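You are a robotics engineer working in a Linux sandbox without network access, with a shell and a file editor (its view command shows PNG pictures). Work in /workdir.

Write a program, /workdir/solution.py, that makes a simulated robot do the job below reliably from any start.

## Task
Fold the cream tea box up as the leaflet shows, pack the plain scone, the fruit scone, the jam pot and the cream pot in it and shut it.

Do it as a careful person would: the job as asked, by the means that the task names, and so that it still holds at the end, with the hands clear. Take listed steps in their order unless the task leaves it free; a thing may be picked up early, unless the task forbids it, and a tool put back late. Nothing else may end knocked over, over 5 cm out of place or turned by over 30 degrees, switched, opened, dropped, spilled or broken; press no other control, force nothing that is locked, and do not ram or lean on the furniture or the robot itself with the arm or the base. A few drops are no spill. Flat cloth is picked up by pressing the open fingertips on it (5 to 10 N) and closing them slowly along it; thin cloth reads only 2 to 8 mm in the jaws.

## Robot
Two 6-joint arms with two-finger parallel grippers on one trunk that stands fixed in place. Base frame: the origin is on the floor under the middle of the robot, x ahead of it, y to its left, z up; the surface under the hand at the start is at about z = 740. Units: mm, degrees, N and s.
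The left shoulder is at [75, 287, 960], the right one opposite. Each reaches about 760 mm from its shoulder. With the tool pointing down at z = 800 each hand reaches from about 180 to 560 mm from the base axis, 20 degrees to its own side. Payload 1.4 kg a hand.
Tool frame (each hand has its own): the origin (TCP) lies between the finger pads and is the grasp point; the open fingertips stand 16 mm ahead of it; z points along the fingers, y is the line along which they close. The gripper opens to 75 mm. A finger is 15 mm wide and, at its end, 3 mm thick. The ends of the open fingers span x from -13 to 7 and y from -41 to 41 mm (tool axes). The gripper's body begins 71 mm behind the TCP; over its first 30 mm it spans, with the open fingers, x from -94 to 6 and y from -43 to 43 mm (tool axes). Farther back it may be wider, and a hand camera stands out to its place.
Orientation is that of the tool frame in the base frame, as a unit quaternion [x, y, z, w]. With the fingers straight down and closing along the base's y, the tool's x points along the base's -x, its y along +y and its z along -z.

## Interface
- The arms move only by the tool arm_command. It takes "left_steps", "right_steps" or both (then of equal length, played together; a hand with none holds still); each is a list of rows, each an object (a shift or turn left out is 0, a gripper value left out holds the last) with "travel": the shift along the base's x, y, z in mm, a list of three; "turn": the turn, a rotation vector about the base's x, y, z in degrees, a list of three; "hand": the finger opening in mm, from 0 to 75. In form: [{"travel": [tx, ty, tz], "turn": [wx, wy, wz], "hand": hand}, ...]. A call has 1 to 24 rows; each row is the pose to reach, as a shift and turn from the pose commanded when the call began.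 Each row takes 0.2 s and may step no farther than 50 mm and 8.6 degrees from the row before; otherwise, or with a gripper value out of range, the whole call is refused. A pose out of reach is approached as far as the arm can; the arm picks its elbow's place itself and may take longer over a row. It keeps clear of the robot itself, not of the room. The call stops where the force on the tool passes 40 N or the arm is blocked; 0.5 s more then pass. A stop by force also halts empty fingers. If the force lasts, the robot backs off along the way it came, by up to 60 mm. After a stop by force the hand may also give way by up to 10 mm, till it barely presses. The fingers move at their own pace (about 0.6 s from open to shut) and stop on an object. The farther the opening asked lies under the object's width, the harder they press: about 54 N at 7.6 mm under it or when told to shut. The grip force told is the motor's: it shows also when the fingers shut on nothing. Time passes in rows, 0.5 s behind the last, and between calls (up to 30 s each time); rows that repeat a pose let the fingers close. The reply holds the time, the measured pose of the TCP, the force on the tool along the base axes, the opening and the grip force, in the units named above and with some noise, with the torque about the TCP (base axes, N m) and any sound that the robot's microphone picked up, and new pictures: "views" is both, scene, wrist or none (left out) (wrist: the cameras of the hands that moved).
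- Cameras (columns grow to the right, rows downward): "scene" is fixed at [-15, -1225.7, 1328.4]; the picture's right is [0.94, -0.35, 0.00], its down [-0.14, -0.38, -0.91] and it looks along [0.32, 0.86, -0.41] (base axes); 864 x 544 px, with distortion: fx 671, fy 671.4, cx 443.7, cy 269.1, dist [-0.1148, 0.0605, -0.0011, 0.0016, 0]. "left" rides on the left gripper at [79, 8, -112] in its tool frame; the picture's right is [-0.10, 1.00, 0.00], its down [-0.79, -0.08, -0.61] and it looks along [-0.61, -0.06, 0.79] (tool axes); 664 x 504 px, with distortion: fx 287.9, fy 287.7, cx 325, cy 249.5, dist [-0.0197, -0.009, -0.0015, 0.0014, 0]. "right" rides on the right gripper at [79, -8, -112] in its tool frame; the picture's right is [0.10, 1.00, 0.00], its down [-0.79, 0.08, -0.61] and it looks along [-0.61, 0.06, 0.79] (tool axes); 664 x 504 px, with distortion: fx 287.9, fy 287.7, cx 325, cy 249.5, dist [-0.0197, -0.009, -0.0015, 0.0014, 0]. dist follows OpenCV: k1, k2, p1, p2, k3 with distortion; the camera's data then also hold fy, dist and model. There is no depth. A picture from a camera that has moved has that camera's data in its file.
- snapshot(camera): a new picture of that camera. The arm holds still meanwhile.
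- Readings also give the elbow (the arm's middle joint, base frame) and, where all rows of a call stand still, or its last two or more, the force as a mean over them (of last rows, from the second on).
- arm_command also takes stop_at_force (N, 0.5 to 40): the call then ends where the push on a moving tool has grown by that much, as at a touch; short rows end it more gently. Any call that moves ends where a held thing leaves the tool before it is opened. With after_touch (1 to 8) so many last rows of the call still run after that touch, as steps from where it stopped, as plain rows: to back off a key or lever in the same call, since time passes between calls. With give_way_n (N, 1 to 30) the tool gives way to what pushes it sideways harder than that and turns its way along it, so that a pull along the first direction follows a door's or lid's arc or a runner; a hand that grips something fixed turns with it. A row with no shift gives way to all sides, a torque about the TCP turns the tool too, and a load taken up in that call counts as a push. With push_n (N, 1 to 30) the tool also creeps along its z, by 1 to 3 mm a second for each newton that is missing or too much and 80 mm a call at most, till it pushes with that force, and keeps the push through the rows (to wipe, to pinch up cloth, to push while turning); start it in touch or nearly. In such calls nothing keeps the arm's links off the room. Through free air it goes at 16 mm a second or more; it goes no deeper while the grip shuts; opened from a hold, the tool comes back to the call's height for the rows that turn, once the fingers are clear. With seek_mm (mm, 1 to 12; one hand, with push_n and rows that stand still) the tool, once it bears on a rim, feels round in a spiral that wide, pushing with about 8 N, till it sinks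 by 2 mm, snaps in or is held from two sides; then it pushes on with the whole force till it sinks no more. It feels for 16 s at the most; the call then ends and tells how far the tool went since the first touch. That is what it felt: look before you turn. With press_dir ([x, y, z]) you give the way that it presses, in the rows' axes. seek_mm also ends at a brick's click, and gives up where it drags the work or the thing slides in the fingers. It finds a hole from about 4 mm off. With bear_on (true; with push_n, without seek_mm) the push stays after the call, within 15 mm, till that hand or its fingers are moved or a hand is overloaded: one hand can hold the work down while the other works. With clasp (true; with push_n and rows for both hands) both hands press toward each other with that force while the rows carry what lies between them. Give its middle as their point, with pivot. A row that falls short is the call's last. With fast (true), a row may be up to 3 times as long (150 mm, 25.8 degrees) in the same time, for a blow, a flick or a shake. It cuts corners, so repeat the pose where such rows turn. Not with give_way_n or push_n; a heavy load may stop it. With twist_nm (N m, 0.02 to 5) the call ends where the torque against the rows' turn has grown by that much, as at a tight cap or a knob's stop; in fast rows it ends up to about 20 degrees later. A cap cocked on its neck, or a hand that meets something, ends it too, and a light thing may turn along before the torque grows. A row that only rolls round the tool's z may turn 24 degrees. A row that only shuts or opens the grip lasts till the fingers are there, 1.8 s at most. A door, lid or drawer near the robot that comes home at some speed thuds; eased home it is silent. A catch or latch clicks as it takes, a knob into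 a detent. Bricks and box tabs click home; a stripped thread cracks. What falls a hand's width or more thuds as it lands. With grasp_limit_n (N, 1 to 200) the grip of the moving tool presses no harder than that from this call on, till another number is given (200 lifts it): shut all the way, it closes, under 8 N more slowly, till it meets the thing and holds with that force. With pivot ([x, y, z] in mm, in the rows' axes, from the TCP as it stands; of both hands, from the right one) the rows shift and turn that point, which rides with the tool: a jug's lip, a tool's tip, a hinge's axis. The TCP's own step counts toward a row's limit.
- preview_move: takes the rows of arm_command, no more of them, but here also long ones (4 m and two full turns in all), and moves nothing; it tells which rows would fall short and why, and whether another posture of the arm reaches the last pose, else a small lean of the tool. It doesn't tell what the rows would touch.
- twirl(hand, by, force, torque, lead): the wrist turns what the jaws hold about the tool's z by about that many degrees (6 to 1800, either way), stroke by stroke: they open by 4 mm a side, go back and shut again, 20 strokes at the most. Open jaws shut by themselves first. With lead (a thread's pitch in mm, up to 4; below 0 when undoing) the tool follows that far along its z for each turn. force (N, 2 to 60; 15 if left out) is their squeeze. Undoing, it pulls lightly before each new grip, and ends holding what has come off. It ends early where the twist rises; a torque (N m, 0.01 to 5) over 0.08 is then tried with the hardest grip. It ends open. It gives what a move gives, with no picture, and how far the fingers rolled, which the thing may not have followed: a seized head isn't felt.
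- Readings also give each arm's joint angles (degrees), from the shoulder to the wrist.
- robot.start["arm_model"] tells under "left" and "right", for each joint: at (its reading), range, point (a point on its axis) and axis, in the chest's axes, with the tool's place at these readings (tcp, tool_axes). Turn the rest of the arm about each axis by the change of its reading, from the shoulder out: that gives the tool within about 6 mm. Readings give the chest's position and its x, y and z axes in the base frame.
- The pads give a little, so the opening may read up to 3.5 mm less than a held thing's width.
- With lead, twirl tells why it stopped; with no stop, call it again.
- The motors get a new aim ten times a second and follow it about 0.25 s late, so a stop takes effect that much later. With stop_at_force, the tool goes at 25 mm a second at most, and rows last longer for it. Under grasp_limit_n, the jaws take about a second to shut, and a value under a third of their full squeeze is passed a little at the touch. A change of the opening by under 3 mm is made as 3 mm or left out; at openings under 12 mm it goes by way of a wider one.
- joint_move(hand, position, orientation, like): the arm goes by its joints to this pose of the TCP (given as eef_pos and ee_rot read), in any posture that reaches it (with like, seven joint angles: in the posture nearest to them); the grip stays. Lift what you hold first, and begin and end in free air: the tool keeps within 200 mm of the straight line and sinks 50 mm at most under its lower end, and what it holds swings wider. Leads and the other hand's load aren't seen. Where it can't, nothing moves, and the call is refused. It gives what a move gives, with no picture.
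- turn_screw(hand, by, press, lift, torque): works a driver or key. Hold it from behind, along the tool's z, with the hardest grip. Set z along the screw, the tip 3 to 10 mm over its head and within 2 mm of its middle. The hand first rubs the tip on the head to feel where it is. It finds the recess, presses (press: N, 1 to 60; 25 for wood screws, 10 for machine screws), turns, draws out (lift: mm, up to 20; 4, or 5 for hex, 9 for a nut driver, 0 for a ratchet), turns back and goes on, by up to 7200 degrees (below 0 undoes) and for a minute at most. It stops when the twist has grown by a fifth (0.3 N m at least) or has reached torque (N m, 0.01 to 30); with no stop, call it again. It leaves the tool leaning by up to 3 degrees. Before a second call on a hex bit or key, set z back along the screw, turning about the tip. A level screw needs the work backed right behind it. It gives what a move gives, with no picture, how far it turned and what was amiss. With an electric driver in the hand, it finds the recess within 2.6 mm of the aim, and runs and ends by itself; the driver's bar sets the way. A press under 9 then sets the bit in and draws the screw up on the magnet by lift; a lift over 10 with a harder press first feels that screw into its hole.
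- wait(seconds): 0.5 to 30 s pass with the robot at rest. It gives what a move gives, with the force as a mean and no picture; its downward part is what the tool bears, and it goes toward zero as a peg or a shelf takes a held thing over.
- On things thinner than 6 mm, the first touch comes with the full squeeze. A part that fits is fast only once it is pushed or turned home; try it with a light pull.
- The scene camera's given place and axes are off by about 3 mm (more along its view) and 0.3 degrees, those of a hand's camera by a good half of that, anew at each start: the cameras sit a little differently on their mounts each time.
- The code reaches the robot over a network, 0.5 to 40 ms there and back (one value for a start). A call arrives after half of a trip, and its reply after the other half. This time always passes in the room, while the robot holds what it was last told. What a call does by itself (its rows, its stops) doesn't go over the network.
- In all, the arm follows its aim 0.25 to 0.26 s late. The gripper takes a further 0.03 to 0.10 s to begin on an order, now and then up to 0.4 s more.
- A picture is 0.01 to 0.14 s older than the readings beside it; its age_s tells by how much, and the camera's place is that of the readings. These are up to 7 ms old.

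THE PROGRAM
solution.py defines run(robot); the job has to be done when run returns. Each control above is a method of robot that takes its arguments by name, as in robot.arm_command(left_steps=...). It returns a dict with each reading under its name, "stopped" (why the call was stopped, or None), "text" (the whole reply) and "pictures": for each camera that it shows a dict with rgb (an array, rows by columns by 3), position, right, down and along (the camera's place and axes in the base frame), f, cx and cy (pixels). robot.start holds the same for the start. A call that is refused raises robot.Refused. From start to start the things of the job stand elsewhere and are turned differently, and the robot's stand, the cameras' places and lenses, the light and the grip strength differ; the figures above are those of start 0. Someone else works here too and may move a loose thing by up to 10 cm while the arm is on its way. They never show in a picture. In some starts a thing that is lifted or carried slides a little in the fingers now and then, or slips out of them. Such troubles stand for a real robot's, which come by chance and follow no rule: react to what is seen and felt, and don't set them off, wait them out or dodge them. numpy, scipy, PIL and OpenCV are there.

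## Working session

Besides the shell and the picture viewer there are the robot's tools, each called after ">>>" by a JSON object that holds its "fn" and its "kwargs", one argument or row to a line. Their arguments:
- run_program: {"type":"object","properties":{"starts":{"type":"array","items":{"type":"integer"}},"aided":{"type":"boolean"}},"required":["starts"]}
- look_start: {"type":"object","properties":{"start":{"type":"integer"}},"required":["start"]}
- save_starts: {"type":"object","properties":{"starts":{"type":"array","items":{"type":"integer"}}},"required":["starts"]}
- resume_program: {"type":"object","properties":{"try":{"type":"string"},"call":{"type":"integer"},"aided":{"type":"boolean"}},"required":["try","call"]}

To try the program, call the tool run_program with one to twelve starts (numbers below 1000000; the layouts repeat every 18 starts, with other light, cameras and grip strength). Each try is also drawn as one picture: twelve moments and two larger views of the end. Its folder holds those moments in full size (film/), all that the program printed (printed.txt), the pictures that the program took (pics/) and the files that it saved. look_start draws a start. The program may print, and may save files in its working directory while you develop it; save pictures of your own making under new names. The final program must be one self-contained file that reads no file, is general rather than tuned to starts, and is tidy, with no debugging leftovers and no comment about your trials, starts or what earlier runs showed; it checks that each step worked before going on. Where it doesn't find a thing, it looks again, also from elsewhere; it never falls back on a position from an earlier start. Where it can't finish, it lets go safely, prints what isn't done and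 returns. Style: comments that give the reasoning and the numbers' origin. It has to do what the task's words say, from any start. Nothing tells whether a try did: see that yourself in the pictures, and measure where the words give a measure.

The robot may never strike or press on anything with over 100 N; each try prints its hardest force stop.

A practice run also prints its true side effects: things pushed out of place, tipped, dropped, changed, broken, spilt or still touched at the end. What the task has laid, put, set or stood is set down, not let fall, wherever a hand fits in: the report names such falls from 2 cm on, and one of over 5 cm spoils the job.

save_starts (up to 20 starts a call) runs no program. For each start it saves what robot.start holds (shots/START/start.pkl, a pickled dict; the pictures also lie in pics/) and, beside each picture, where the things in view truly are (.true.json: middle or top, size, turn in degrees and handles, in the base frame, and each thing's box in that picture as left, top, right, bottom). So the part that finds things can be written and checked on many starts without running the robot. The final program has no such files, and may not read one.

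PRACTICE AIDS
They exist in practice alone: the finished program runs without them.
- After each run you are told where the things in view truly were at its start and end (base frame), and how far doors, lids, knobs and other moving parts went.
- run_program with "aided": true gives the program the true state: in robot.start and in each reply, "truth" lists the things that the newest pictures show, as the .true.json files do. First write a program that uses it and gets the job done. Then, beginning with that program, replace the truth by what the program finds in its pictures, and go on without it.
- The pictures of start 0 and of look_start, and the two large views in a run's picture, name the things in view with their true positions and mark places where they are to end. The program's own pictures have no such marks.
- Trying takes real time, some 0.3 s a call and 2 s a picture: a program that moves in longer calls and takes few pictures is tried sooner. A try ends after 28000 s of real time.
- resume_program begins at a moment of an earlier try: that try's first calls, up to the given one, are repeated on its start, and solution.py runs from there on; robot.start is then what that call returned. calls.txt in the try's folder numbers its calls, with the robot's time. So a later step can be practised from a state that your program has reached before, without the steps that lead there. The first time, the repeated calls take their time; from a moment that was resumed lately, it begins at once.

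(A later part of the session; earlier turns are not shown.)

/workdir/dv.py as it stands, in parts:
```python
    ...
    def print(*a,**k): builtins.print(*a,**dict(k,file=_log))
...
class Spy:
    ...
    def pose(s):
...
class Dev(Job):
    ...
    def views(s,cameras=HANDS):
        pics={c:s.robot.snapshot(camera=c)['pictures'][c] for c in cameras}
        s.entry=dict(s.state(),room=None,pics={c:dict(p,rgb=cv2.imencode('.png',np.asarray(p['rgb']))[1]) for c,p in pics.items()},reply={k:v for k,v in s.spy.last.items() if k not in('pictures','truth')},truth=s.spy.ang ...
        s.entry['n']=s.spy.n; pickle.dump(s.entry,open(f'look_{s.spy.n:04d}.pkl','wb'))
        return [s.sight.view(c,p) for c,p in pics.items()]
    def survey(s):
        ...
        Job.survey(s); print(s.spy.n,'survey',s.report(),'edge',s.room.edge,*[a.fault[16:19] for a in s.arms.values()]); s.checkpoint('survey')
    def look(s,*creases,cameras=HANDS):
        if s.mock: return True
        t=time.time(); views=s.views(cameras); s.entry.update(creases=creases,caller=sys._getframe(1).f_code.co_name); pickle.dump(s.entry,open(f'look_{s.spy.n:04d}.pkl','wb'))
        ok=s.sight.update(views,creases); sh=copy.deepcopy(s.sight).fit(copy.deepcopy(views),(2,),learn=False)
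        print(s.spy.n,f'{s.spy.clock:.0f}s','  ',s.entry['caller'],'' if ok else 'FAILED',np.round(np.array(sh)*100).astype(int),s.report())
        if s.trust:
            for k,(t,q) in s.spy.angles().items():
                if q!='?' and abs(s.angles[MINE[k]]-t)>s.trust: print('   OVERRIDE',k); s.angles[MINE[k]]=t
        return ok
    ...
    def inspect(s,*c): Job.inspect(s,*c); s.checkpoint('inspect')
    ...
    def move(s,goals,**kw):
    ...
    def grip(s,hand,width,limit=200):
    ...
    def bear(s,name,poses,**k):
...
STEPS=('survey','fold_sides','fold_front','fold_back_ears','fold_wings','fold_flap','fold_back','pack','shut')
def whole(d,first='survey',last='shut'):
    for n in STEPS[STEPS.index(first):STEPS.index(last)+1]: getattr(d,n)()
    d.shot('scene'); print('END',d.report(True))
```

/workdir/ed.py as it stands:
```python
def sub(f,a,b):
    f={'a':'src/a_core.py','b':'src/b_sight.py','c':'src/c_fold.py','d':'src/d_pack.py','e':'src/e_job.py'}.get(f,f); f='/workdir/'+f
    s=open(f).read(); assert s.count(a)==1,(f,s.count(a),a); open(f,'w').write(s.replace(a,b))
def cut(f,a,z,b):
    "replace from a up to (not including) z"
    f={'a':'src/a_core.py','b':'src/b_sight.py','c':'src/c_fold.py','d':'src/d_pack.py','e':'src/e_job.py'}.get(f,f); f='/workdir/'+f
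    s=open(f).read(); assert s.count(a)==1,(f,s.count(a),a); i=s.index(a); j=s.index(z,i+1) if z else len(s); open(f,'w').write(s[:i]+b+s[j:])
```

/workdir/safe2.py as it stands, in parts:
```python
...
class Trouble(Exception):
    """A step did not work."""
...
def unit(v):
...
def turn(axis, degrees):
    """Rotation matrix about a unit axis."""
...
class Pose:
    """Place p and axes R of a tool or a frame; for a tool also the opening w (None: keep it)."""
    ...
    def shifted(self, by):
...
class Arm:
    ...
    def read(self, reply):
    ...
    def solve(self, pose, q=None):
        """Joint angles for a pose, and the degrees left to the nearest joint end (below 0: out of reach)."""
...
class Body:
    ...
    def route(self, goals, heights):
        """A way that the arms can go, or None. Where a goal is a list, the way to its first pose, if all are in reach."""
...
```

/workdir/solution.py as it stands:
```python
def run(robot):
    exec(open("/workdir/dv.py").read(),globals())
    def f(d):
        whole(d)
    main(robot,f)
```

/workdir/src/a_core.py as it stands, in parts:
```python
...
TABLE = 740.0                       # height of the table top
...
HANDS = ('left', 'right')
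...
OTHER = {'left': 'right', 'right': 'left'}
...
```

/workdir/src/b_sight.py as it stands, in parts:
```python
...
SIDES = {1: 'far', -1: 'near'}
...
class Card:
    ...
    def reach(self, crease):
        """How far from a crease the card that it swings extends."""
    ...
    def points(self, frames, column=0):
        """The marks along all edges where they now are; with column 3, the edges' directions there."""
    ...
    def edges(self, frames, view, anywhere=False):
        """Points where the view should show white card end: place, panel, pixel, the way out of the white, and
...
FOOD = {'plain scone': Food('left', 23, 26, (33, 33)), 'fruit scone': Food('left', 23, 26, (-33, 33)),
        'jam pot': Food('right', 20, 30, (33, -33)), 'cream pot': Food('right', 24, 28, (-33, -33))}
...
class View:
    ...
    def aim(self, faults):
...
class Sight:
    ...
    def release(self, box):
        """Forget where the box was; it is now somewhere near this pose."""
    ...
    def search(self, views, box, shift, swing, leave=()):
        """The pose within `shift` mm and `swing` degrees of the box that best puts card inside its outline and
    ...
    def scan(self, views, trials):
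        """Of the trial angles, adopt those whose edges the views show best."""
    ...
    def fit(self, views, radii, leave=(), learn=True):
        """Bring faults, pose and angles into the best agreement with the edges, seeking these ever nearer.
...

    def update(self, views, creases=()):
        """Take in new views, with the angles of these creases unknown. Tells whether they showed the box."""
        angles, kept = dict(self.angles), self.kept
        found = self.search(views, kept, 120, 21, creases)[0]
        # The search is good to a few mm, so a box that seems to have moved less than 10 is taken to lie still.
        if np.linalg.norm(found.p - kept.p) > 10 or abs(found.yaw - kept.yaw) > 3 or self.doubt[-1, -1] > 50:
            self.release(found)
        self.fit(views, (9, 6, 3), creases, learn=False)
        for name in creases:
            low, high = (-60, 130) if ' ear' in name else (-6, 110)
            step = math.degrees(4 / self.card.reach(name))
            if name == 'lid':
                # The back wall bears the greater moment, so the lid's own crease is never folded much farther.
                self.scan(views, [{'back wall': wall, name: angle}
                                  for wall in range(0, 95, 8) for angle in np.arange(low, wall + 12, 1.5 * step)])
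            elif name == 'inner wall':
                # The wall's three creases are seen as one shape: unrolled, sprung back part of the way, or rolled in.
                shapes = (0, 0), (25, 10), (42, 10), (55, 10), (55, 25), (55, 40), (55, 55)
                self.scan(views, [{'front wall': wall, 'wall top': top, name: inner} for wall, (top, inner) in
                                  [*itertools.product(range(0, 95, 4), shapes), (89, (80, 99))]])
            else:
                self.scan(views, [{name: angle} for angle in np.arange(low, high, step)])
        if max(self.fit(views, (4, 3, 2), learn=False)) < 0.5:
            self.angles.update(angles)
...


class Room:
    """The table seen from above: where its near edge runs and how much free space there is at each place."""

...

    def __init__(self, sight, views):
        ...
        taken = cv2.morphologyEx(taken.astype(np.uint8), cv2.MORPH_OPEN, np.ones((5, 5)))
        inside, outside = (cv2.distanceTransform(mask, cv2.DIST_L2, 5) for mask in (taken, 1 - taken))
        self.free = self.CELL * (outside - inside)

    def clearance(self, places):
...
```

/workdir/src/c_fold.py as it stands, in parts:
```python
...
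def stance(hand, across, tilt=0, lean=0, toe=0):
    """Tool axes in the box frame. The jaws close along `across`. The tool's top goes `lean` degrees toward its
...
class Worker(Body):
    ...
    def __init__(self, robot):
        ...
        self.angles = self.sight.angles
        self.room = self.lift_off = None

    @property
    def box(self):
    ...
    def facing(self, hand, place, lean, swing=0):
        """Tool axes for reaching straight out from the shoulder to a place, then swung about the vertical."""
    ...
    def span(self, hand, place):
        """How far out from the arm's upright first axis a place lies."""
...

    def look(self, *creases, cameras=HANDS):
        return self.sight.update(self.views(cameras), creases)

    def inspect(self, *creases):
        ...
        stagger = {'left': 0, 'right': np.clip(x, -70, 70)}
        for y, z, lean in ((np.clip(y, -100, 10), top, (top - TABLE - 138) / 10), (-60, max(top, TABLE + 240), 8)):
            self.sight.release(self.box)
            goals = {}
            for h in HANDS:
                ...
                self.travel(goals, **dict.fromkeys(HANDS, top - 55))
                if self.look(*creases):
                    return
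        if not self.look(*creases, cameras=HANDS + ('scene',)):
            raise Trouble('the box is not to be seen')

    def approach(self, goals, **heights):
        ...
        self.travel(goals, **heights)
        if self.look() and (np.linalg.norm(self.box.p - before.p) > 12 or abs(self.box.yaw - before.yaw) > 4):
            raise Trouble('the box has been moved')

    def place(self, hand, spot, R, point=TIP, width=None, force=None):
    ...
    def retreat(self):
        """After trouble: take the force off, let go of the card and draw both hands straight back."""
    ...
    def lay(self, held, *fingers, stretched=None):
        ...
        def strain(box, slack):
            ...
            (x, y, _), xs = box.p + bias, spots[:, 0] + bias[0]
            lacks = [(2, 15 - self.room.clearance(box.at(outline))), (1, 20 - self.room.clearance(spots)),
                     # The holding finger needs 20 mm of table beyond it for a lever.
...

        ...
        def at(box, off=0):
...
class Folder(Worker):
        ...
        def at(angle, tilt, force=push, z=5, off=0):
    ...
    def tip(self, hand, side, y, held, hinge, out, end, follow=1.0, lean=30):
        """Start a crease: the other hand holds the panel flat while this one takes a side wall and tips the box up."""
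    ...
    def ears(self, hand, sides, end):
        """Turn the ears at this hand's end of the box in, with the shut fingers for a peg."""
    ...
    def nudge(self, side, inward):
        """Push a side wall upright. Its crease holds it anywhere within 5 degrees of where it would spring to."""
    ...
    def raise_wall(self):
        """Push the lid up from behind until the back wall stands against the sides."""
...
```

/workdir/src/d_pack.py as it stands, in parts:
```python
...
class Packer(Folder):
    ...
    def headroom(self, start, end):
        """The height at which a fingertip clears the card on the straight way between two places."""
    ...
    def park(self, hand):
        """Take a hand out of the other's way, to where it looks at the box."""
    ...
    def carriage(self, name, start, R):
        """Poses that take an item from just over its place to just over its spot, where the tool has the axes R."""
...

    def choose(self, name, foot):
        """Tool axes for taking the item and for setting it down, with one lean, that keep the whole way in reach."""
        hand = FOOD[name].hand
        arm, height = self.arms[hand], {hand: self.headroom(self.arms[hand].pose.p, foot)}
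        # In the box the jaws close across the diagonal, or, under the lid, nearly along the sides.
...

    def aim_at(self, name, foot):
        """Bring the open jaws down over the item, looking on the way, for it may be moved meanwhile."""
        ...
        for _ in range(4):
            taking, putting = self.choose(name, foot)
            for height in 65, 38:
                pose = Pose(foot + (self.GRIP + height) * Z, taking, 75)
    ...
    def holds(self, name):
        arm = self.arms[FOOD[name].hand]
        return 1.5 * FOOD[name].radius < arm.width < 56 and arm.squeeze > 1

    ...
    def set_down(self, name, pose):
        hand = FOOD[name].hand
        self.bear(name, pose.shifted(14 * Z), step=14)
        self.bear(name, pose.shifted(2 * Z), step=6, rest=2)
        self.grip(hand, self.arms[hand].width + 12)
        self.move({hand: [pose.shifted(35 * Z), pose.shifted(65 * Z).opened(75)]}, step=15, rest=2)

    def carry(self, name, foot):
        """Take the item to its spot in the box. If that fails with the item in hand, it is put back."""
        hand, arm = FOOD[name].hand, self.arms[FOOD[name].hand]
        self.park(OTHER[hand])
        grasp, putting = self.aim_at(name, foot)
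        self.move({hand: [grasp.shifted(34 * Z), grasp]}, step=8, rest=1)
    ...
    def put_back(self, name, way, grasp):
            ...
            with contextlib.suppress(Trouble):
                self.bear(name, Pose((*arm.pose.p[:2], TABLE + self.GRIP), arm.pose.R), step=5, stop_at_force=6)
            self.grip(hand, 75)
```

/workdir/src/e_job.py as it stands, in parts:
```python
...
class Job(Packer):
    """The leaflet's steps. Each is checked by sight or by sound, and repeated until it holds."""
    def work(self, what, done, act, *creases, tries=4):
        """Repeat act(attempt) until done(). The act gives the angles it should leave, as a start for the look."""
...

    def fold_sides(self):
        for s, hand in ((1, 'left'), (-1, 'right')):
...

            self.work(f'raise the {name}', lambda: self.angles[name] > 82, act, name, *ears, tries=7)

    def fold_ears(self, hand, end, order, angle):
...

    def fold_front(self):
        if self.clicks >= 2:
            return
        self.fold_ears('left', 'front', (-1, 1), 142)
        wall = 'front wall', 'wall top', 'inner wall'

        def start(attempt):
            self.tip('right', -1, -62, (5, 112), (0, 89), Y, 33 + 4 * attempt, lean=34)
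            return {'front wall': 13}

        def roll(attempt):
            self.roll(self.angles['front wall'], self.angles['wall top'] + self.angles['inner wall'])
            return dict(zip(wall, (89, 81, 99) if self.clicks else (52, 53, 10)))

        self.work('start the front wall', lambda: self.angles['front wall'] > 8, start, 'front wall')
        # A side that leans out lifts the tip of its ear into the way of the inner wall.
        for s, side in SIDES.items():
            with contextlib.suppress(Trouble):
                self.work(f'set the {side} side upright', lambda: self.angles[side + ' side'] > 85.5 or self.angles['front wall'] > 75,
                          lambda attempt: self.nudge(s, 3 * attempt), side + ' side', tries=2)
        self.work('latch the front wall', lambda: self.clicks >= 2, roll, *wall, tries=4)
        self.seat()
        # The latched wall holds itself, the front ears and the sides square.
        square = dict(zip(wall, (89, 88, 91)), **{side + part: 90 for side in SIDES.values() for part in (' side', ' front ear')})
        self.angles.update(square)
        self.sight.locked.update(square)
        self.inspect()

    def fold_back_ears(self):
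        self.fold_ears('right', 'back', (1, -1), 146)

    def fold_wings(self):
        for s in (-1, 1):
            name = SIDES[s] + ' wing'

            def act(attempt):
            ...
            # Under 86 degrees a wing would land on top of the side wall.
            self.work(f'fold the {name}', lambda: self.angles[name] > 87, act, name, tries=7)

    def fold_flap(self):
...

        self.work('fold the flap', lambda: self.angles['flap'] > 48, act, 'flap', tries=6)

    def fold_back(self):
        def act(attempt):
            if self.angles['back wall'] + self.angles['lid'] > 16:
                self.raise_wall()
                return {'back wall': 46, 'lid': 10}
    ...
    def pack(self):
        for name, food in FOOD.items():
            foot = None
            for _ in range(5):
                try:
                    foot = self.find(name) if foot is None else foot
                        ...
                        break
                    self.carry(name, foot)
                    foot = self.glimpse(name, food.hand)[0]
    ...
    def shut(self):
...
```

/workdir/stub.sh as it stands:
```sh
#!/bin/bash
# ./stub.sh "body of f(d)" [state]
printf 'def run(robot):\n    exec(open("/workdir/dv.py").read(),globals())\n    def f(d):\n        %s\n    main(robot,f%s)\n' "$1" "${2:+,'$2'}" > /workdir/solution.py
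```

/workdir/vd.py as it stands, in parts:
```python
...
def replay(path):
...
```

View /tmp/s.png

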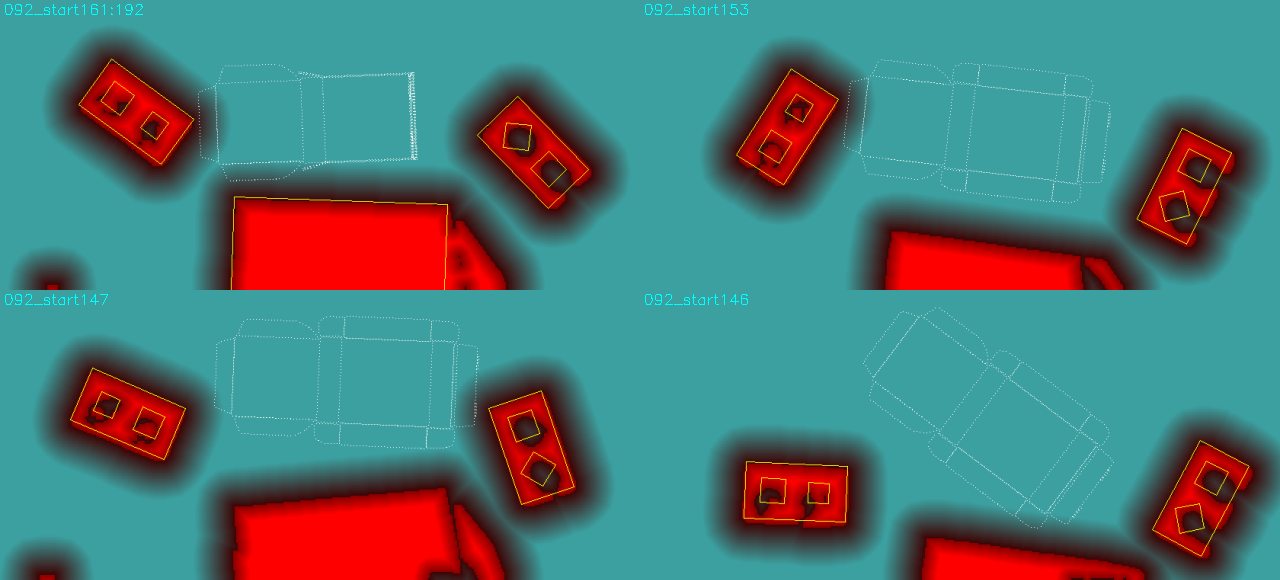

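```bash
cd /workdir && cat ev.py; python3 - <<'E'
exec(open('/workdir/ed.py').read())
# A: room
sub('b',"        inside, outside = (cv2.distanceTransform","        taken = cv2.morphologyEx(taken, cv2.MORPH_CLOSE, np.ones((19, 19)))     # food may pass for wood\n        inside, outside = (cv2.distanceTransform")
sub('c',"""            lacks = [(2, 15 - self.room.clearance(box.at(outline))), (1, 20 - self.room.clearance(spots)),""",
"""            gap = self.room.clearance(box.at(outline))
            lacks = [(2, 15 - gap), (20, -gap), (1, 20 - self.room.clearance(spots)),""")
# B: update
cut('b',"    def update(self, views, creases=()):","class Room:",'''    def guess(self, views, name):
        """Find a crease's angle anew, by trying all that it can have."""
        low, high = (-60, 130) if ' ear' in name else (-6, 110)
        step = math.degrees(4 / self.card.reach(name))
        if name == 'lid':
            # The back wall bears the greater moment, so the lid's own crease is never folded much farther.
            self.scan(views, [{'back wall': wall, name: angle}
                              for wall in range(0, 95, 8) for angle in np.arange(low, wall + 12, 1.5 * step)])
        elif name == 'inner wall':
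            # The wall's three creases are seen as one shape: unrolled, sprung back part of the way, or rolled in.
            shapes = (0, 0), (25, 10), (42, 10), (55, 10), (55, 25), (55, 40), (55, 55)
            self.scan(views, [{'front wall': wall, 'wall top': top, name: inner} for wall, (top, inner) in
                              [*itertools.product(range(0, 95, 4), shapes), (89, (80, 99))]])
        else:
            self.scan(views, [{name: angle} for angle in np.arange(low, high, step)])

    def update(self, views, creases, need):
        """Take in new views, with the angles of these creases unknown, if the two best show `need` of their edges."""
        angles, kept, doubt = dict(self.angles), self.kept, self.doubt

        def reset():
            self.angles.update(angles)
            self.box, self.kept, self.doubt = kept, kept, doubt.copy()
            for view in views:
                view.own[:] = 0
                view.aim(self.faults)

        def trial(box=None):
            reset()
            if box:
                self.release(box)
            self.fit(views, (9, 6, 3), creases, learn=False)
            for name in creases:
                self.guess(views, name)
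            return np.mean(sorted(self.fit(views, (4, 3, 2), learn=False))[-2:])

        share = trial()
        if share < 0.8:
            reset()
            moved = trial(self.search(views, kept, 120, 21, creases)[0])
            # A low camera hardly tells how far off the box is: one that was not touched is presumed to lie still.
            touched = doubt[-1, -1] > 50
            share = moved if moved > (share if touched else max(share + 0.15, 0.55)) else trial()
        if share < need:
            reset()
            return False
        self.fit(views, (2, 2))
        return True


''')
# C: look, inspect, approach
sub('c',"""    def look(self, *creases, cameras=HANDS):
        return self.sight.update(self.views(cameras), creases)
""","""    def look(self, views, creases=(), need=0.35):
        return self.sight.update(views, creases, need)
""")
sub('c',"""        for y, z, lean in ((np.clip(y, -100, 10), top, (top - TABLE - 138) / 10), (-60, max(top, TABLE + 240), 8)):
            self.sight.release(self.box)
""","""        views = []
        self.sight.release(self.box)
        # A true fit meets 0.8 or more of the edges; of a shut box, whose white faces are hidden, about 0.55.
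        for y, z, lean, need in ((np.clip(y, -100, 10), top, (top - TABLE - 138) / 10, 0.65),
                                 (-60, max(top, TABLE + 240), 8, 0.45)):
""")
sub('c',"""                if self.look(*creases):
                    return
        if not self.look(*creases, cameras=HANDS + ('scene',)):
""","""                views += self.views()
                if self.look(views, creases, need):
                    return
        if not self.look(self.views(HANDS + ('scene',)), creases, 0.4):
""")
sub('c',"""        if self.look() and (np.linalg.norm(self.box.p - before.p) > 12 or abs(self.box.yaw - before.yaw) > 4):
            raise Trouble('the box has been moved')
""","""        # Should the box not show from here even after a look from above, the fault lies with the viewpoint.
        self.unsure = not self.look(self.views()) and not self.unsure
        if self.unsure or np.linalg.norm(self.box.p - before.p) > 12 or abs(self.box.yaw - before.yaw) > 4:
            raise Trouble('the box is not where it was')
""")
sub('c',"        self.room = self.lift_off = None\n","        self.room = self.lift_off = None\n        self.unsure = False\n")
sub('d',"            self.look()\n","            self.look(self.views())\n")
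# D: packing
cut('d',"    def choose(self, name, foot):","    def aim_at(",'''    def choices(self, name, foot):
        """Tool axes for taking the item and for setting it down, with one lean, that keep the whole way in reach."""
        hand = FOOD[name].hand
        arm, height = self.arms[hand], {hand: self.headroom(self.arms[hand].pose.p, foot)}
        # Near the shoulder a leaning hand meets the body, and far out an upright one falls short.
        best = np.interp(self.span(hand, foot), (250, 450), (3, 24))
        leans = sorted((0, 7, 15, 24, 32, 40), key=lambda lean: abs(lean - best))
        # In the box the jaws close across the diagonal, or, under the lid, nearly along the sides.
        yaws = (-35, -55) if hand == 'left' else (10, 25)
        for swing, yaw, lean in itertools.product((0, 40, -40), yaws, leans):
            taking, putting = self.facing(hand, foot, lean, swing), turn(Z, yaw) @ stance(hand, Y, 0, lean)
            way = [Pose(foot + (self.GRIP + z) * Z, taking) for z in (65, 0)]
            # A closer look may put the item somewhat nearer to the robot.
            way += [way[1].shifted(15 * unit(arm.points[0] * (1, 1, 0) - foot * (1, 1, 0)))]
            way += self.carriage(name, way[0], putting)
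            way.append(way[-1].shifted(-self.CARRY * Z))
            if min(arm.solve(pose)[1] for pose in way) > 7 and self.route({hand: way}, height):
                yield taking, putting

''')
sub('d',"    def aim_at(self, name, foot):","    def aim_at(self, name, foot, failures):")
sub('d',"            taking, putting = self.choose(name, foot)\n","""            # After each failure the hand tries another way of standing.
            choices = list(itertools.islice(self.choices(name, foot), failures + 1))
            if not choices:
                raise Trouble(f'the {name} is out of reach')
            taking, putting = choices[-1]
""")
sub('d',"    def carry(self, name, foot):","    def carry(self, name, foot, failures):")
sub('d',"self.aim_at(name, foot)","self.aim_at(name, foot, failures)")
sub('d',"hand, arm = FOOD[name].hand, self.arms[FOOD[name].hand]\n        self.park(OTHER[hand])","hand = FOOD[name].hand\n        self.park(OTHER[hand])")
cut('d',"        self.bear(name, pose.shifted(14 * Z), step=14)","        self.move({hand: [pose.shifted(35","""        self.bear(name, pose.shifted(17 * Z), step=14)
        # An item that has slid down in the fingers touches early; the lightest grip lets it slide back unharmed.
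        width = self.grip(hand, 0, 1.5)
        self.move({hand: pose.shifted(2 * Z)}, step=4, rest=2)
        self.grip(hand, width + 12)
""")
sub('d',"""                self.bear(name, Pose((*arm.pose.p[:2], TABLE + self.GRIP), arm.pose.R), step=5, stop_at_force=6)
            self.grip(hand, 75)
""","""                self.bear(name, Pose((*arm.pose.p[:2], TABLE + self.GRIP), arm.pose.R), step=5, stop_at_force=6)
        self.grip(hand, min(75, arm.width + 14))
""")
sub('e',"""            foot = None
            for _ in range(5):
""","""            foot, failures = None, 0
            for _ in range(7):
""")
sub('e',"self.carry(name, foot)","self.carry(name, foot, failures)")
sub('e',"""                    foot = None
            else:""","""                    foot, failures = None, failures + 1
            else:""")
# dev wrapper
sub('dv.py',"""    def look(s,*creases,cameras=HANDS):
        if s.mock: return True
        t=time.time(); views=s.views(cameras); s.entry.update(creases=creases,""","""    def look(s,views,creases=(),need=.35):
        if s.mock: return True
        t=time.time(); s.entry.update(need=need,creases=creases,""")
sub('dv.py',"s.sight.update(views,creases)","s.sight.update(views,creases,need)")
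sub('dv.py',"caller=sys._getframe(2).f_code.co_name)\n        s.entry['n']","caller=sys._getframe(1).f_code.co_name)\n        s.entry['n']")
E
```

```text
# python3 ev.py 'glob' [crease-substring] : replay looks with unknown creases, list mismatches
import os; os.environ['OMP_NUM_THREADS']=os.environ['OPENBLAS_NUM_THREADS']='1'
exec(open('/workdir/vd.py').read()); cv2.setNumThreads(1)
from multiprocessing import Pool
KEY={v:k for k,v in MINE.items()}
def one(f):
    d=pickle.load(open(f,'rb'))
    if d['caller']=='survey' or d['box'] is None or d['caller'] not in ('inspect','approach','carry','look'): return
    if len(sys.argv)>2 and not (sys.argv[2]=='all' or any(w in c for c in d['creases'] for w in sys.argv[2].split(',')) or d['caller']==sys.argv[2]): return
    if len(sys.argv)<3 and not d['creases']: return
    d,S,V=replay(f); ok=S.update(V,d['creases'])
    return f,ok,d['caller'],[(KEY[c],S.angles[c],*d['truth'].get(KEY[c],(0,'?'))) for c in d['creases']]
if __name__=='__main__':
    t0=time.time(); R=[r for r in Pool(2).map(one,sorted(f for g in sys.argv[1].split() for f in glob.glob(f'/workdir/runs/{g}/look_*.pkl')),4) if r]
    E={}
    for f,ok,c,A in R:
        bad=[f'{k}={a:.0f}/{t:.0f}{q}' for k,a,t,q in A if abs(a-t)>(7 if q!='?' else 15)]
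        if bad or not ok: print(f[14:].replace('_start','/').replace('/look_','/')[:-4],'' if ok else 'FAIL '+c,*bad,end=' | ')
        for k,a,t,q in A:
            if q!='?' and ok: E.setdefault(k+('lo' if t<30 else ''),[]).append(a-t)
    print(); print(len(R),f'{time.time()-t0:.0f}s',*[f'{k}:{np.median(e):.1f}±{np.percentile(np.abs(e-np.median(e)),85):.1f}({len(e)})' for k,e in sorted(E.items())])
```

```bash
cd /workdir && python3 - <<'E'
exec(open('/workdir/ed.py').read())
sub('d',"return 1.5 * FOOD[name].radius < arm.width < 56 and arm.squeeze > 1","return FOOD[name].radius < arm.width < 56 and arm.squeeze > 0.5")
sub('ev.py',"d,S,V=replay(f); ok=S.update(V,d['creases'])","""d,S,V=replay(f); ok=S.update(V,d['creases'],d.get('need',.65 if d['caller']=='inspect' else .35))
    c=d['T']['cream tea box']['centre']; e=np.linalg.norm((Pose(*d['gauge']).at(c)-S.box.p)[:2])
    if ok and e>7: print(f[14:],d['caller'],'POSE',round(e))""")
sub('ev.py',"if len(sys.argv)<3 and not d['creases']: return","if len(sys.argv)<3 and not d['creases'] or len(d['pics'])<2: return")
E
timeout 570 python3 ev.py '092_start156 090_start149 090_start154 090_start157 090_start160 092_start159 092_start161' all
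```

```text
090_start149/look_0585.pkl inspect POSE 7
090_start149/look_0564.pkl inspect POSE 7
090/149/0269  LW=22/14 | 090/154/0279  LW=23/13 | 090/154/0514 FAIL inspect | 090/157/0267  LW=21/14 | 090/157/0505 FAIL inspect | 090/160/0328  LW=27/14 | 090/160/0586 FAIL inspect | 092/156/0060 FAIL inspect | 092/161/0590 FAIL inspect | 
345 131s BW:1.2±1.8(15) BWlo:0.8±0.7(10) FL:-0.6±1.6(6) FLlo:0.2±0.0(1) FW:0.8±0.4(6) FWlo:-0.4±0.3(6) IW:1.3±0.9(6) LBElo:1.3±2.2(13) LFE:1.2±0.3(6) LFElo:-0.2±0.4(9) LIDlo:-1.0±2.2(25) LS:0.6±0.3(6) LSlo:-1.1±0.1(2) LW:-1.4±4.7(14) LWlo:8.3±4.7(6) RBE:-0.1±0.2(6) RBElo:-1.3±1.3(19) RFE:1.2±0.3(6) RFElo:-0.6±2.2(19) RS:0.6±0.3(6) RSlo:1.1±1.0(13) RW:1.2±0.3(6) RWlo:-3.9±0.3(6) WT:1.1±1.7(6)
```

```bash
cd /workdir && python3 - <<'E'
exec(open('/workdir/ed.py').read())
sub('e',"""    def fold_sides(self):""",'''    def take_stock(self):
        """Find the blank; in a second round, look at each loose crease anew, in case an earlier look was mistaken."""
        if not self.room:
            return self.survey()
        groups = [[side + part for part in (' side', ' front ear', ' back ear')] for side in SIDES.values()]
        groups += [['front wall', 'wall top', 'inner wall'], ['back wall', 'lid'], ['far wing'], ['near wing'], ['flap']]
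        for group in groups:
            loose = [name for name in group if name not in self.sight.locked]
            if loose:
                self.inspect(*loose)

    def fold_sides(self):''')
sub('e',"self.work(f'raise the {name}', lambda: self.angles[name] > 82, act, name, *ears, tries=7)",
"""# Once its ear is turned in, a side can only be nudged.
            self.work(f'raise the {name}', lambda: self.angles[name] > (82 if self.angles[ears[0]] < 45 else 65),
                      act, name, *ears, tries=7)""")
cut('e',"    def fold_front(self):","    def fold_back_ears(self):",'''    def fold_front(self):
        wall = 'front wall', 'wall top', 'inner wall'

        def start(attempt):
            self.tip('right', -1, -62, (5, 112), (0, 89), Y, 33 + 4 * attempt, lean=34)
            return {'front wall': 13}

        def roll(attempt):
            self.roll(self.angles['front wall'], self.angles['wall top'] + self.angles['inner wall'])
            return dict(zip(wall, (89, 81, 99) if self.clicks else (52, 53, 10)))

        def seat(attempt):
            self.seat()
            # The latched wall holds itself, the front ears and the sides square.
            square = {side + part: 90 for side in SIDES.values() for part in (' side', ' front ear')}
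            square.update(zip(wall, (89, 88, 91)))
            self.sight.locked.update(square)
            return square

        if self.angles['front wall'] < 75:
            self.fold_ears('left', 'front', (-1, 1), 142)
            self.work('start the front wall', lambda: self.angles['front wall'] > 8, start, 'front wall')
            # A side that leans out lifts the tip of its ear into the way of the inner wall.
            for s, side in SIDES.items():
                with contextlib.suppress(Trouble):
                    self.work(f'set the {side} side upright', lambda: self.angles[side + ' side'] > 85.5,
                              lambda attempt: self.nudge(s, 3 * attempt), side + ' side', tries=2)
        # Each of the two tabs clicks as it goes home.
        self.work('latch the front wall', lambda: self.clicks >= 2, roll, *wall)
        self.work('seat the front wall', lambda: 'front wall' in self.sight.locked, seat)

    def lid_is_up(self):
        return self.angles['back wall'] + self.angles['lid'] > 16

''')
sub('e',"lambda: self.angles[name] > 87, act, name, tries=7)","lambda: self.angles[name] > 87 or self.lid_is_up(), act, name, tries=7)")
sub('e',"lambda: self.angles['flap'] > 48, act","lambda: self.angles['flap'] > 48 or self.lid_is_up(), act")
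sub('e',"            if self.angles['back wall'] + self.angles['lid'] > 16:\n                self.raise_wall()","            if self.lid_is_up():\n                self.raise_wall()")
sub('e',"""        self.fold_ears('right', 'back', (1, -1), 146)""","""        if not self.lid_is_up():
            self.fold_ears('right', 'back', (1, -1), 146)""")
sub('e',"""        for name, food in FOOD.items():
            foot, failures = None, 0
""","""        for name, food in FOOD.items():
            foot, failures = self.box.at(self.packed[name]) if name in self.packed else None, 0
""")
cut('e',"\n\ndef run(robot):",None,'''
    def perform(self):
        steps = {'find the blank': self.take_stock, 'raise the sides': self.fold_sides, 'roll the front wall': self.fold_front,
                 'turn the back ears in': self.fold_back_ears, 'fold the wings': self.fold_wings,
                 'fold the flap': self.fold_flap, 'raise the back wall': self.fold_back,
                 'pack the food': self.pack, 'shut the lid': self.shut}
        # A step that already holds is passed over, so a second round takes up wherever something is amiss.
        for _ in range(2):
            left = list(steps)
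            try:
                while left:
                    steps[left[0]]()
                    left.pop(0)
                return print('The box is folded, packed and shut.')
            except (Trouble, self.robot.Refused) as trouble:
                print(f'{left[0]}: {trouble}')
                self.retreat()
        print('Not done:', ', '.join(left))


def run(robot):
    Job(robot).perform()
''')
sub('dv.py',"    for n in STEPS[STEPS.index(first):STEPS.index(last)+1]: getattr(d,n)()\n","    if (first,last)==('survey','shut'): d.perform()\n    else:\n        for n in STEPS[STEPS.index(first):STEPS.index(last)+1]: getattr(d,n)()\n")
E
./stub.sh "d.trace=('left',); FOOD.pop('jam pot'); FOOD.pop('cream pot'); d.pack()" 092_start153
```

```text
(no output)
```

>>> {"fn": "resume_program", "kwargs": {
  "try": "092_start153",
  "call": 411,
  "aided": true
}}

```text
start 153: the program ran to its end; ended at 785 s after 48 calls; force stops 0; side effects: none; picture: runs/093_start153/film.png
truly, at the start (base frame, mm): cream tea box middle [409.0, 116.0, 741.0], turned 175.0 degrees; plain scone middle [465.0, 470.0, 760.0], turned 155.0 degrees; cream tea box inside top [409.0, 114.0, 743.0], turned 175.0 degrees; fruit scone middle [546.0, 432.0, 760.0], turned -165.0 degrees; jam pot middle [369.0, -310.0, 760.0], turned -121.0 degrees; cream pot middle [446.0, -356.0, 759.0], turned -121.0 degrees; cream tea box right lid wing middle [294.0, -94.0, 741.0], turned to 0.0 degrees (shut 90.0, open 0.0); cream tea box right back ear middle [294.0, 15.0, 741.0], turned to 0.0 degrees (shut 90.0, open 0.0); cream tea box right front ear middle [314.0, 237.0, 741.0], turned to -0.0 degrees (shut 90.0, open 0.0); cream tea box lid middle [390.0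, -100.0, 741.0], turned to 0.0 degrees (shut 90.0, open 0.0); cream tea box back wall middle [399.0, 5.0, 741.0], turned to -0.0 degrees (shut 90.0, open 0.0); cream tea box front wall middle [419.0, 226.0, 741.0], turned to -0.0 degrees (shut 90.0, open 0.0); cream tea box wall top middle [421.0, 251.0, 741.0], turned to 0.0 degrees (shut 90.0, open 0.0); cream tea box right side middle [304.0, 125.0, 741.0], turned to 0.0 degrees (shut 90.0, open 0.0); cream tea box inner wall middle [423.0, 275.0, 741.0], turned to 0.0 degrees (shut 90.0, open 0.0); cream tea box lid flap middle [381.0, -201.0, 741.0], turned to 0.0 degrees (shut 90.0, open 0.0)
truly, at the end (base frame, mm): cream tea box middle [392.0, 99.0, 741.0], turned 177.0 degrees; plain scone middle [430.0, 128.0, 758.0], turned 90.0 degrees; cream tea box inside top [392.0, 97.0, 743.0], turned 177.0 degrees; fruit scone middle [363.0, 130.0, 758.0], turned 142.0 degrees; jam pot middle [374.0, -364.0, 760.0], turned -108.0 degrees; cream pot middle [460.0, -392.0, 759.0], turned -108.0 degrees; cream tea box wall top middle [397.0, 185.0, 785.0], turned to 89.1 degrees (shut 90.0, open 0.0); cream tea box right front ear middle [340.0, 188.0, 763.0], turned to 89.5 degrees (shut 90.0, open 0.0); cream tea box inner wall middle [397.0, 181.0, 763.0], turned to 90.0 degrees (shut 90.0, open 0.0); cream tea box right side middle [308.0, 104.0, 763.0], turned to 89.4 degrees (shut 90.0, open 0.0); cream tea box front wall middle [397.0, 188.0, 763.0], turned to 89.3 degrees (shut 90.0, open 0.0); cream tea box left side middle [476.0, 95.0, 763.0], turned to 90.2 degrees (shut 90.0, open 0.0); cream tea box right back ear middle [328.0, 16.0, 763.0], turned to 87.7 degrees (shut 90.0, open 0.0); cream tea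 box back wall middle [387.0, -6.0, 756.0], turned to 42.9 degrees (shut 90.0, open 0.0); cream tea box left back ear middle [447.0, 12.0, 763.0], turned to 94.0 degrees (shut 90.0, open 0.0); cream tea box lid flap middle [380.0, -127.0, 913.0], turned to 59.5 degrees (shut 90.0, open 0.0)
truly, parts that move: cream tea box right lid wing turns from 90 (shut) to 0 (open) degrees: 0 at the start, 0 to 155.6 on the way, 90 at the end; cream tea box right back ear turns from 90 (shut) to 0 (open) degrees: 0 at the start, -28.3 to 148.1 on the way, 87.7 at the end; cream tea box right front ear turns from 90 (shut) to 0 (open) degrees: -0 at the start, -28.4 to 141.7 on the way, 89.5 at the end; cream tea box lid turns from 90 (shut) to 0 (open) degrees: 0 at the start, -8.5 to 17.5 on the way, 5.6 at the end; cream tea box back wall turns from 90 (shut) to 0 (open) degrees: -0 at the start, -25.2 to 43 on the way, 42.9 at the end; cream tea box front wall turns from 90 (shut) to 0 (open) degrees: -0 at the start, -0.1 to 90 on the way, 89.3 at the end; cream tea box wall top turns from 90 (shut) to 0 (open) degrees: 0 at the start, 0 to 97.6 on the way, 89.1 at the end; cream tea box right side turns from 90 (shut) to 0 (open) degrees: 0 at the start, -0.1 to 146.7 on the way, 89.4 at the end
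done
```

```bash
cd /workdir && grep -vE "stops so far" runs/093_start153/log.txt | sed -E 's/ +tb\[.*//' | sed -n 2,32p | cut -c1-130
```

```text
413 734s mv L[-100.2   17.   236.9] F[-1.4  1.3 -1.3] w75.0
415 736s mv L[-80.7 295.1 219.9] F[0.7 1.2 1. ] w75.0
416 736s  see plain [465. 460. 745.] 0.96 err[-11.1  -2.1] z745  
416 736s CARRY plain scone 0
419 739s mv L[ 51.1 374.8  76. ] F[-1.5 -1.4  0.8] w75.0
420 739s  see plain [465. 463. 745.] 0.99 err[-10.6   0.8] z745  
421 741s mv L[ 51.7 378.1  49.6] F[ 0.1 -0.8  1. ] w75.0
422 741s  see plain [465. 462. 745.] 0.98 err[-10.9   0.5] z745  
423 743s mv L[ 51.7 378.5  11. ] F[0.5 0.2 0.5] w75.0
424 746s grip 0/4 L[ 51.8 378.   10.5] F[-0.   0.3  0.1] w43.7
425 747s mv L[ 51.8 377.8  64.2] F[-1.5 -0.9 -1.5] w39.5
425    bear z 79 w 39.5 [ 10.   0. -15.] tilt 1 
426 750s mv L[39.8 30.4 67.9] F[-0.6  0.5  0.2] w39.5
426    bear z 83 w 39.5 [  5.  -3. -16.] tilt 1 
429 751s    carry  [55 83] box[392.7  92.4] -3.9 err[-2.1 -0.2] 0.2 RS=90/89 LS=90/90 RFE=90/90 LFE=90/90 RBE=88/88 LBE=93/94 FW=8
430 752s mv L[39.  30.3 66.9] F[ 1.8 -0.7  0.8] w39.5
430    bear z 82 w 39.5 [  5.  -3. -16.] tilt 1 
431 753s mv L[37.8 29.7 26.2] F[-0.1  0.1  0.1] w39.5
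431    bear z 41 w 39.5 [  5.  -2. -15.] tilt 1 
432 754s grip 0/1.5 L[37.8 29.8 26.3] F[ 0.4 -0.2  0.6] w39.5
433 757s mv L[39.5 28.6 11.9] F[-1.4  2.   3. ] w38.9
434 758s grip 51.5/200 L[39.1 29.1 11.4] F[ 0.5 -0.7  1.1] w51.0
435 760s mv L[38.6 30.1 72. ] F[-0.2 -0.  -1.6] w75.0
436 760s  see plain [430. 123. 743.] 0.94 err[-3.5  1.9] z743  
438 763s mv L[-79.2 293.7 218.4] F[-1.  -0.9 -0.9] w75.0
439 763s  see fruit [544. 420. 745.] 0.95 err[-11.9  -1.9] z745  
439 763s CARRY fruit scone 0
442 765s mv L[135.1 340.7  77.3] F[-2.9 -0.7  0.4] w75.0
443 765s  see fruit [546. 421. 745.] 0.97 err[-9.7 -0.7] z745  
444 767s mv L[136.9 342.1  50.2] F[ 0.  -0.2  0.8] w75.0
445 767s  see fruit [546. 422. 745.] 0.97 err[-10.    0.1] z745  
```

```bash
cd /workdir && ./stub.sh "whole(d)"
cat > st.py <<'E'
# summary of a batch: python3 st.py 094
import sys,glob,re
for f in sorted(glob.glob(f'/workdir/runs/{sys.argv[1]}_start*/log.txt')):
    L=[l.strip() for l in open(f)]; ops=[m[1].lower() for l in L for m in [re.match(r'\d+ \d+s ([A-Z_]+)\b',l)] if m]
    cnt={o:ops.count(o) for o in dict.fromkeys(ops)}; usual=dict(peel=1,sweep=6,tip=5,ears=2,roll=1,seat=1,lift_lid=1,raise_wall=1,carry=4,shut_lid=1)
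    odd=[l[:90] for l in L if re.match(r"[a-zN][a-z ]+: ",l) or ' FAILED' in l and 'inspect' not in l]
    n=f.split('start')[1].split('/')[0]
    print(n,f'L{int(n)%18}',' '.join(f'{o}{c}' for o,c in cnt.items() if usual.get(o)!=c),*odd,sep=' | ')
E
python3 st.py 092
```

```text
146 | L2 | slide2 haul5 nudge1
147 | L3 | peel2 slide1 nudge1 haul2
148 | L4 | slide1 haul5 nudge1
149 | L5 | slide1 sweep7 nudge1 haul1
152 | L8 | peel2 slide1 haul5 nudge1
153 | L9 | slide1 nudge1 haul3 | pack the plain scone: the plain scone is not in the hand
155 | L11 | slide3 haul4 nudge1
156 | L12 | slide1 sweep1 tip7 | raise the far side: the box has been moved | raise the near side: the box has been moved
159 | L15 | slide1 sweep7 nudge1 haul4 carry5 | pack the plain scone: the left hand could not get there | pack the plain scone: the left hand could not get there | pack the plain scone: the left hand could not get there | pack the plain scone: the left hand could not get there | pack the plain scone: the left hand could not get there
161 | L17 | slide1 sweep7 nudge1 haul6
164 | L2 | slide2 sweep7 haul6 nudge1
168 | L6 | peel5 slide1 nudge1 haul1
```

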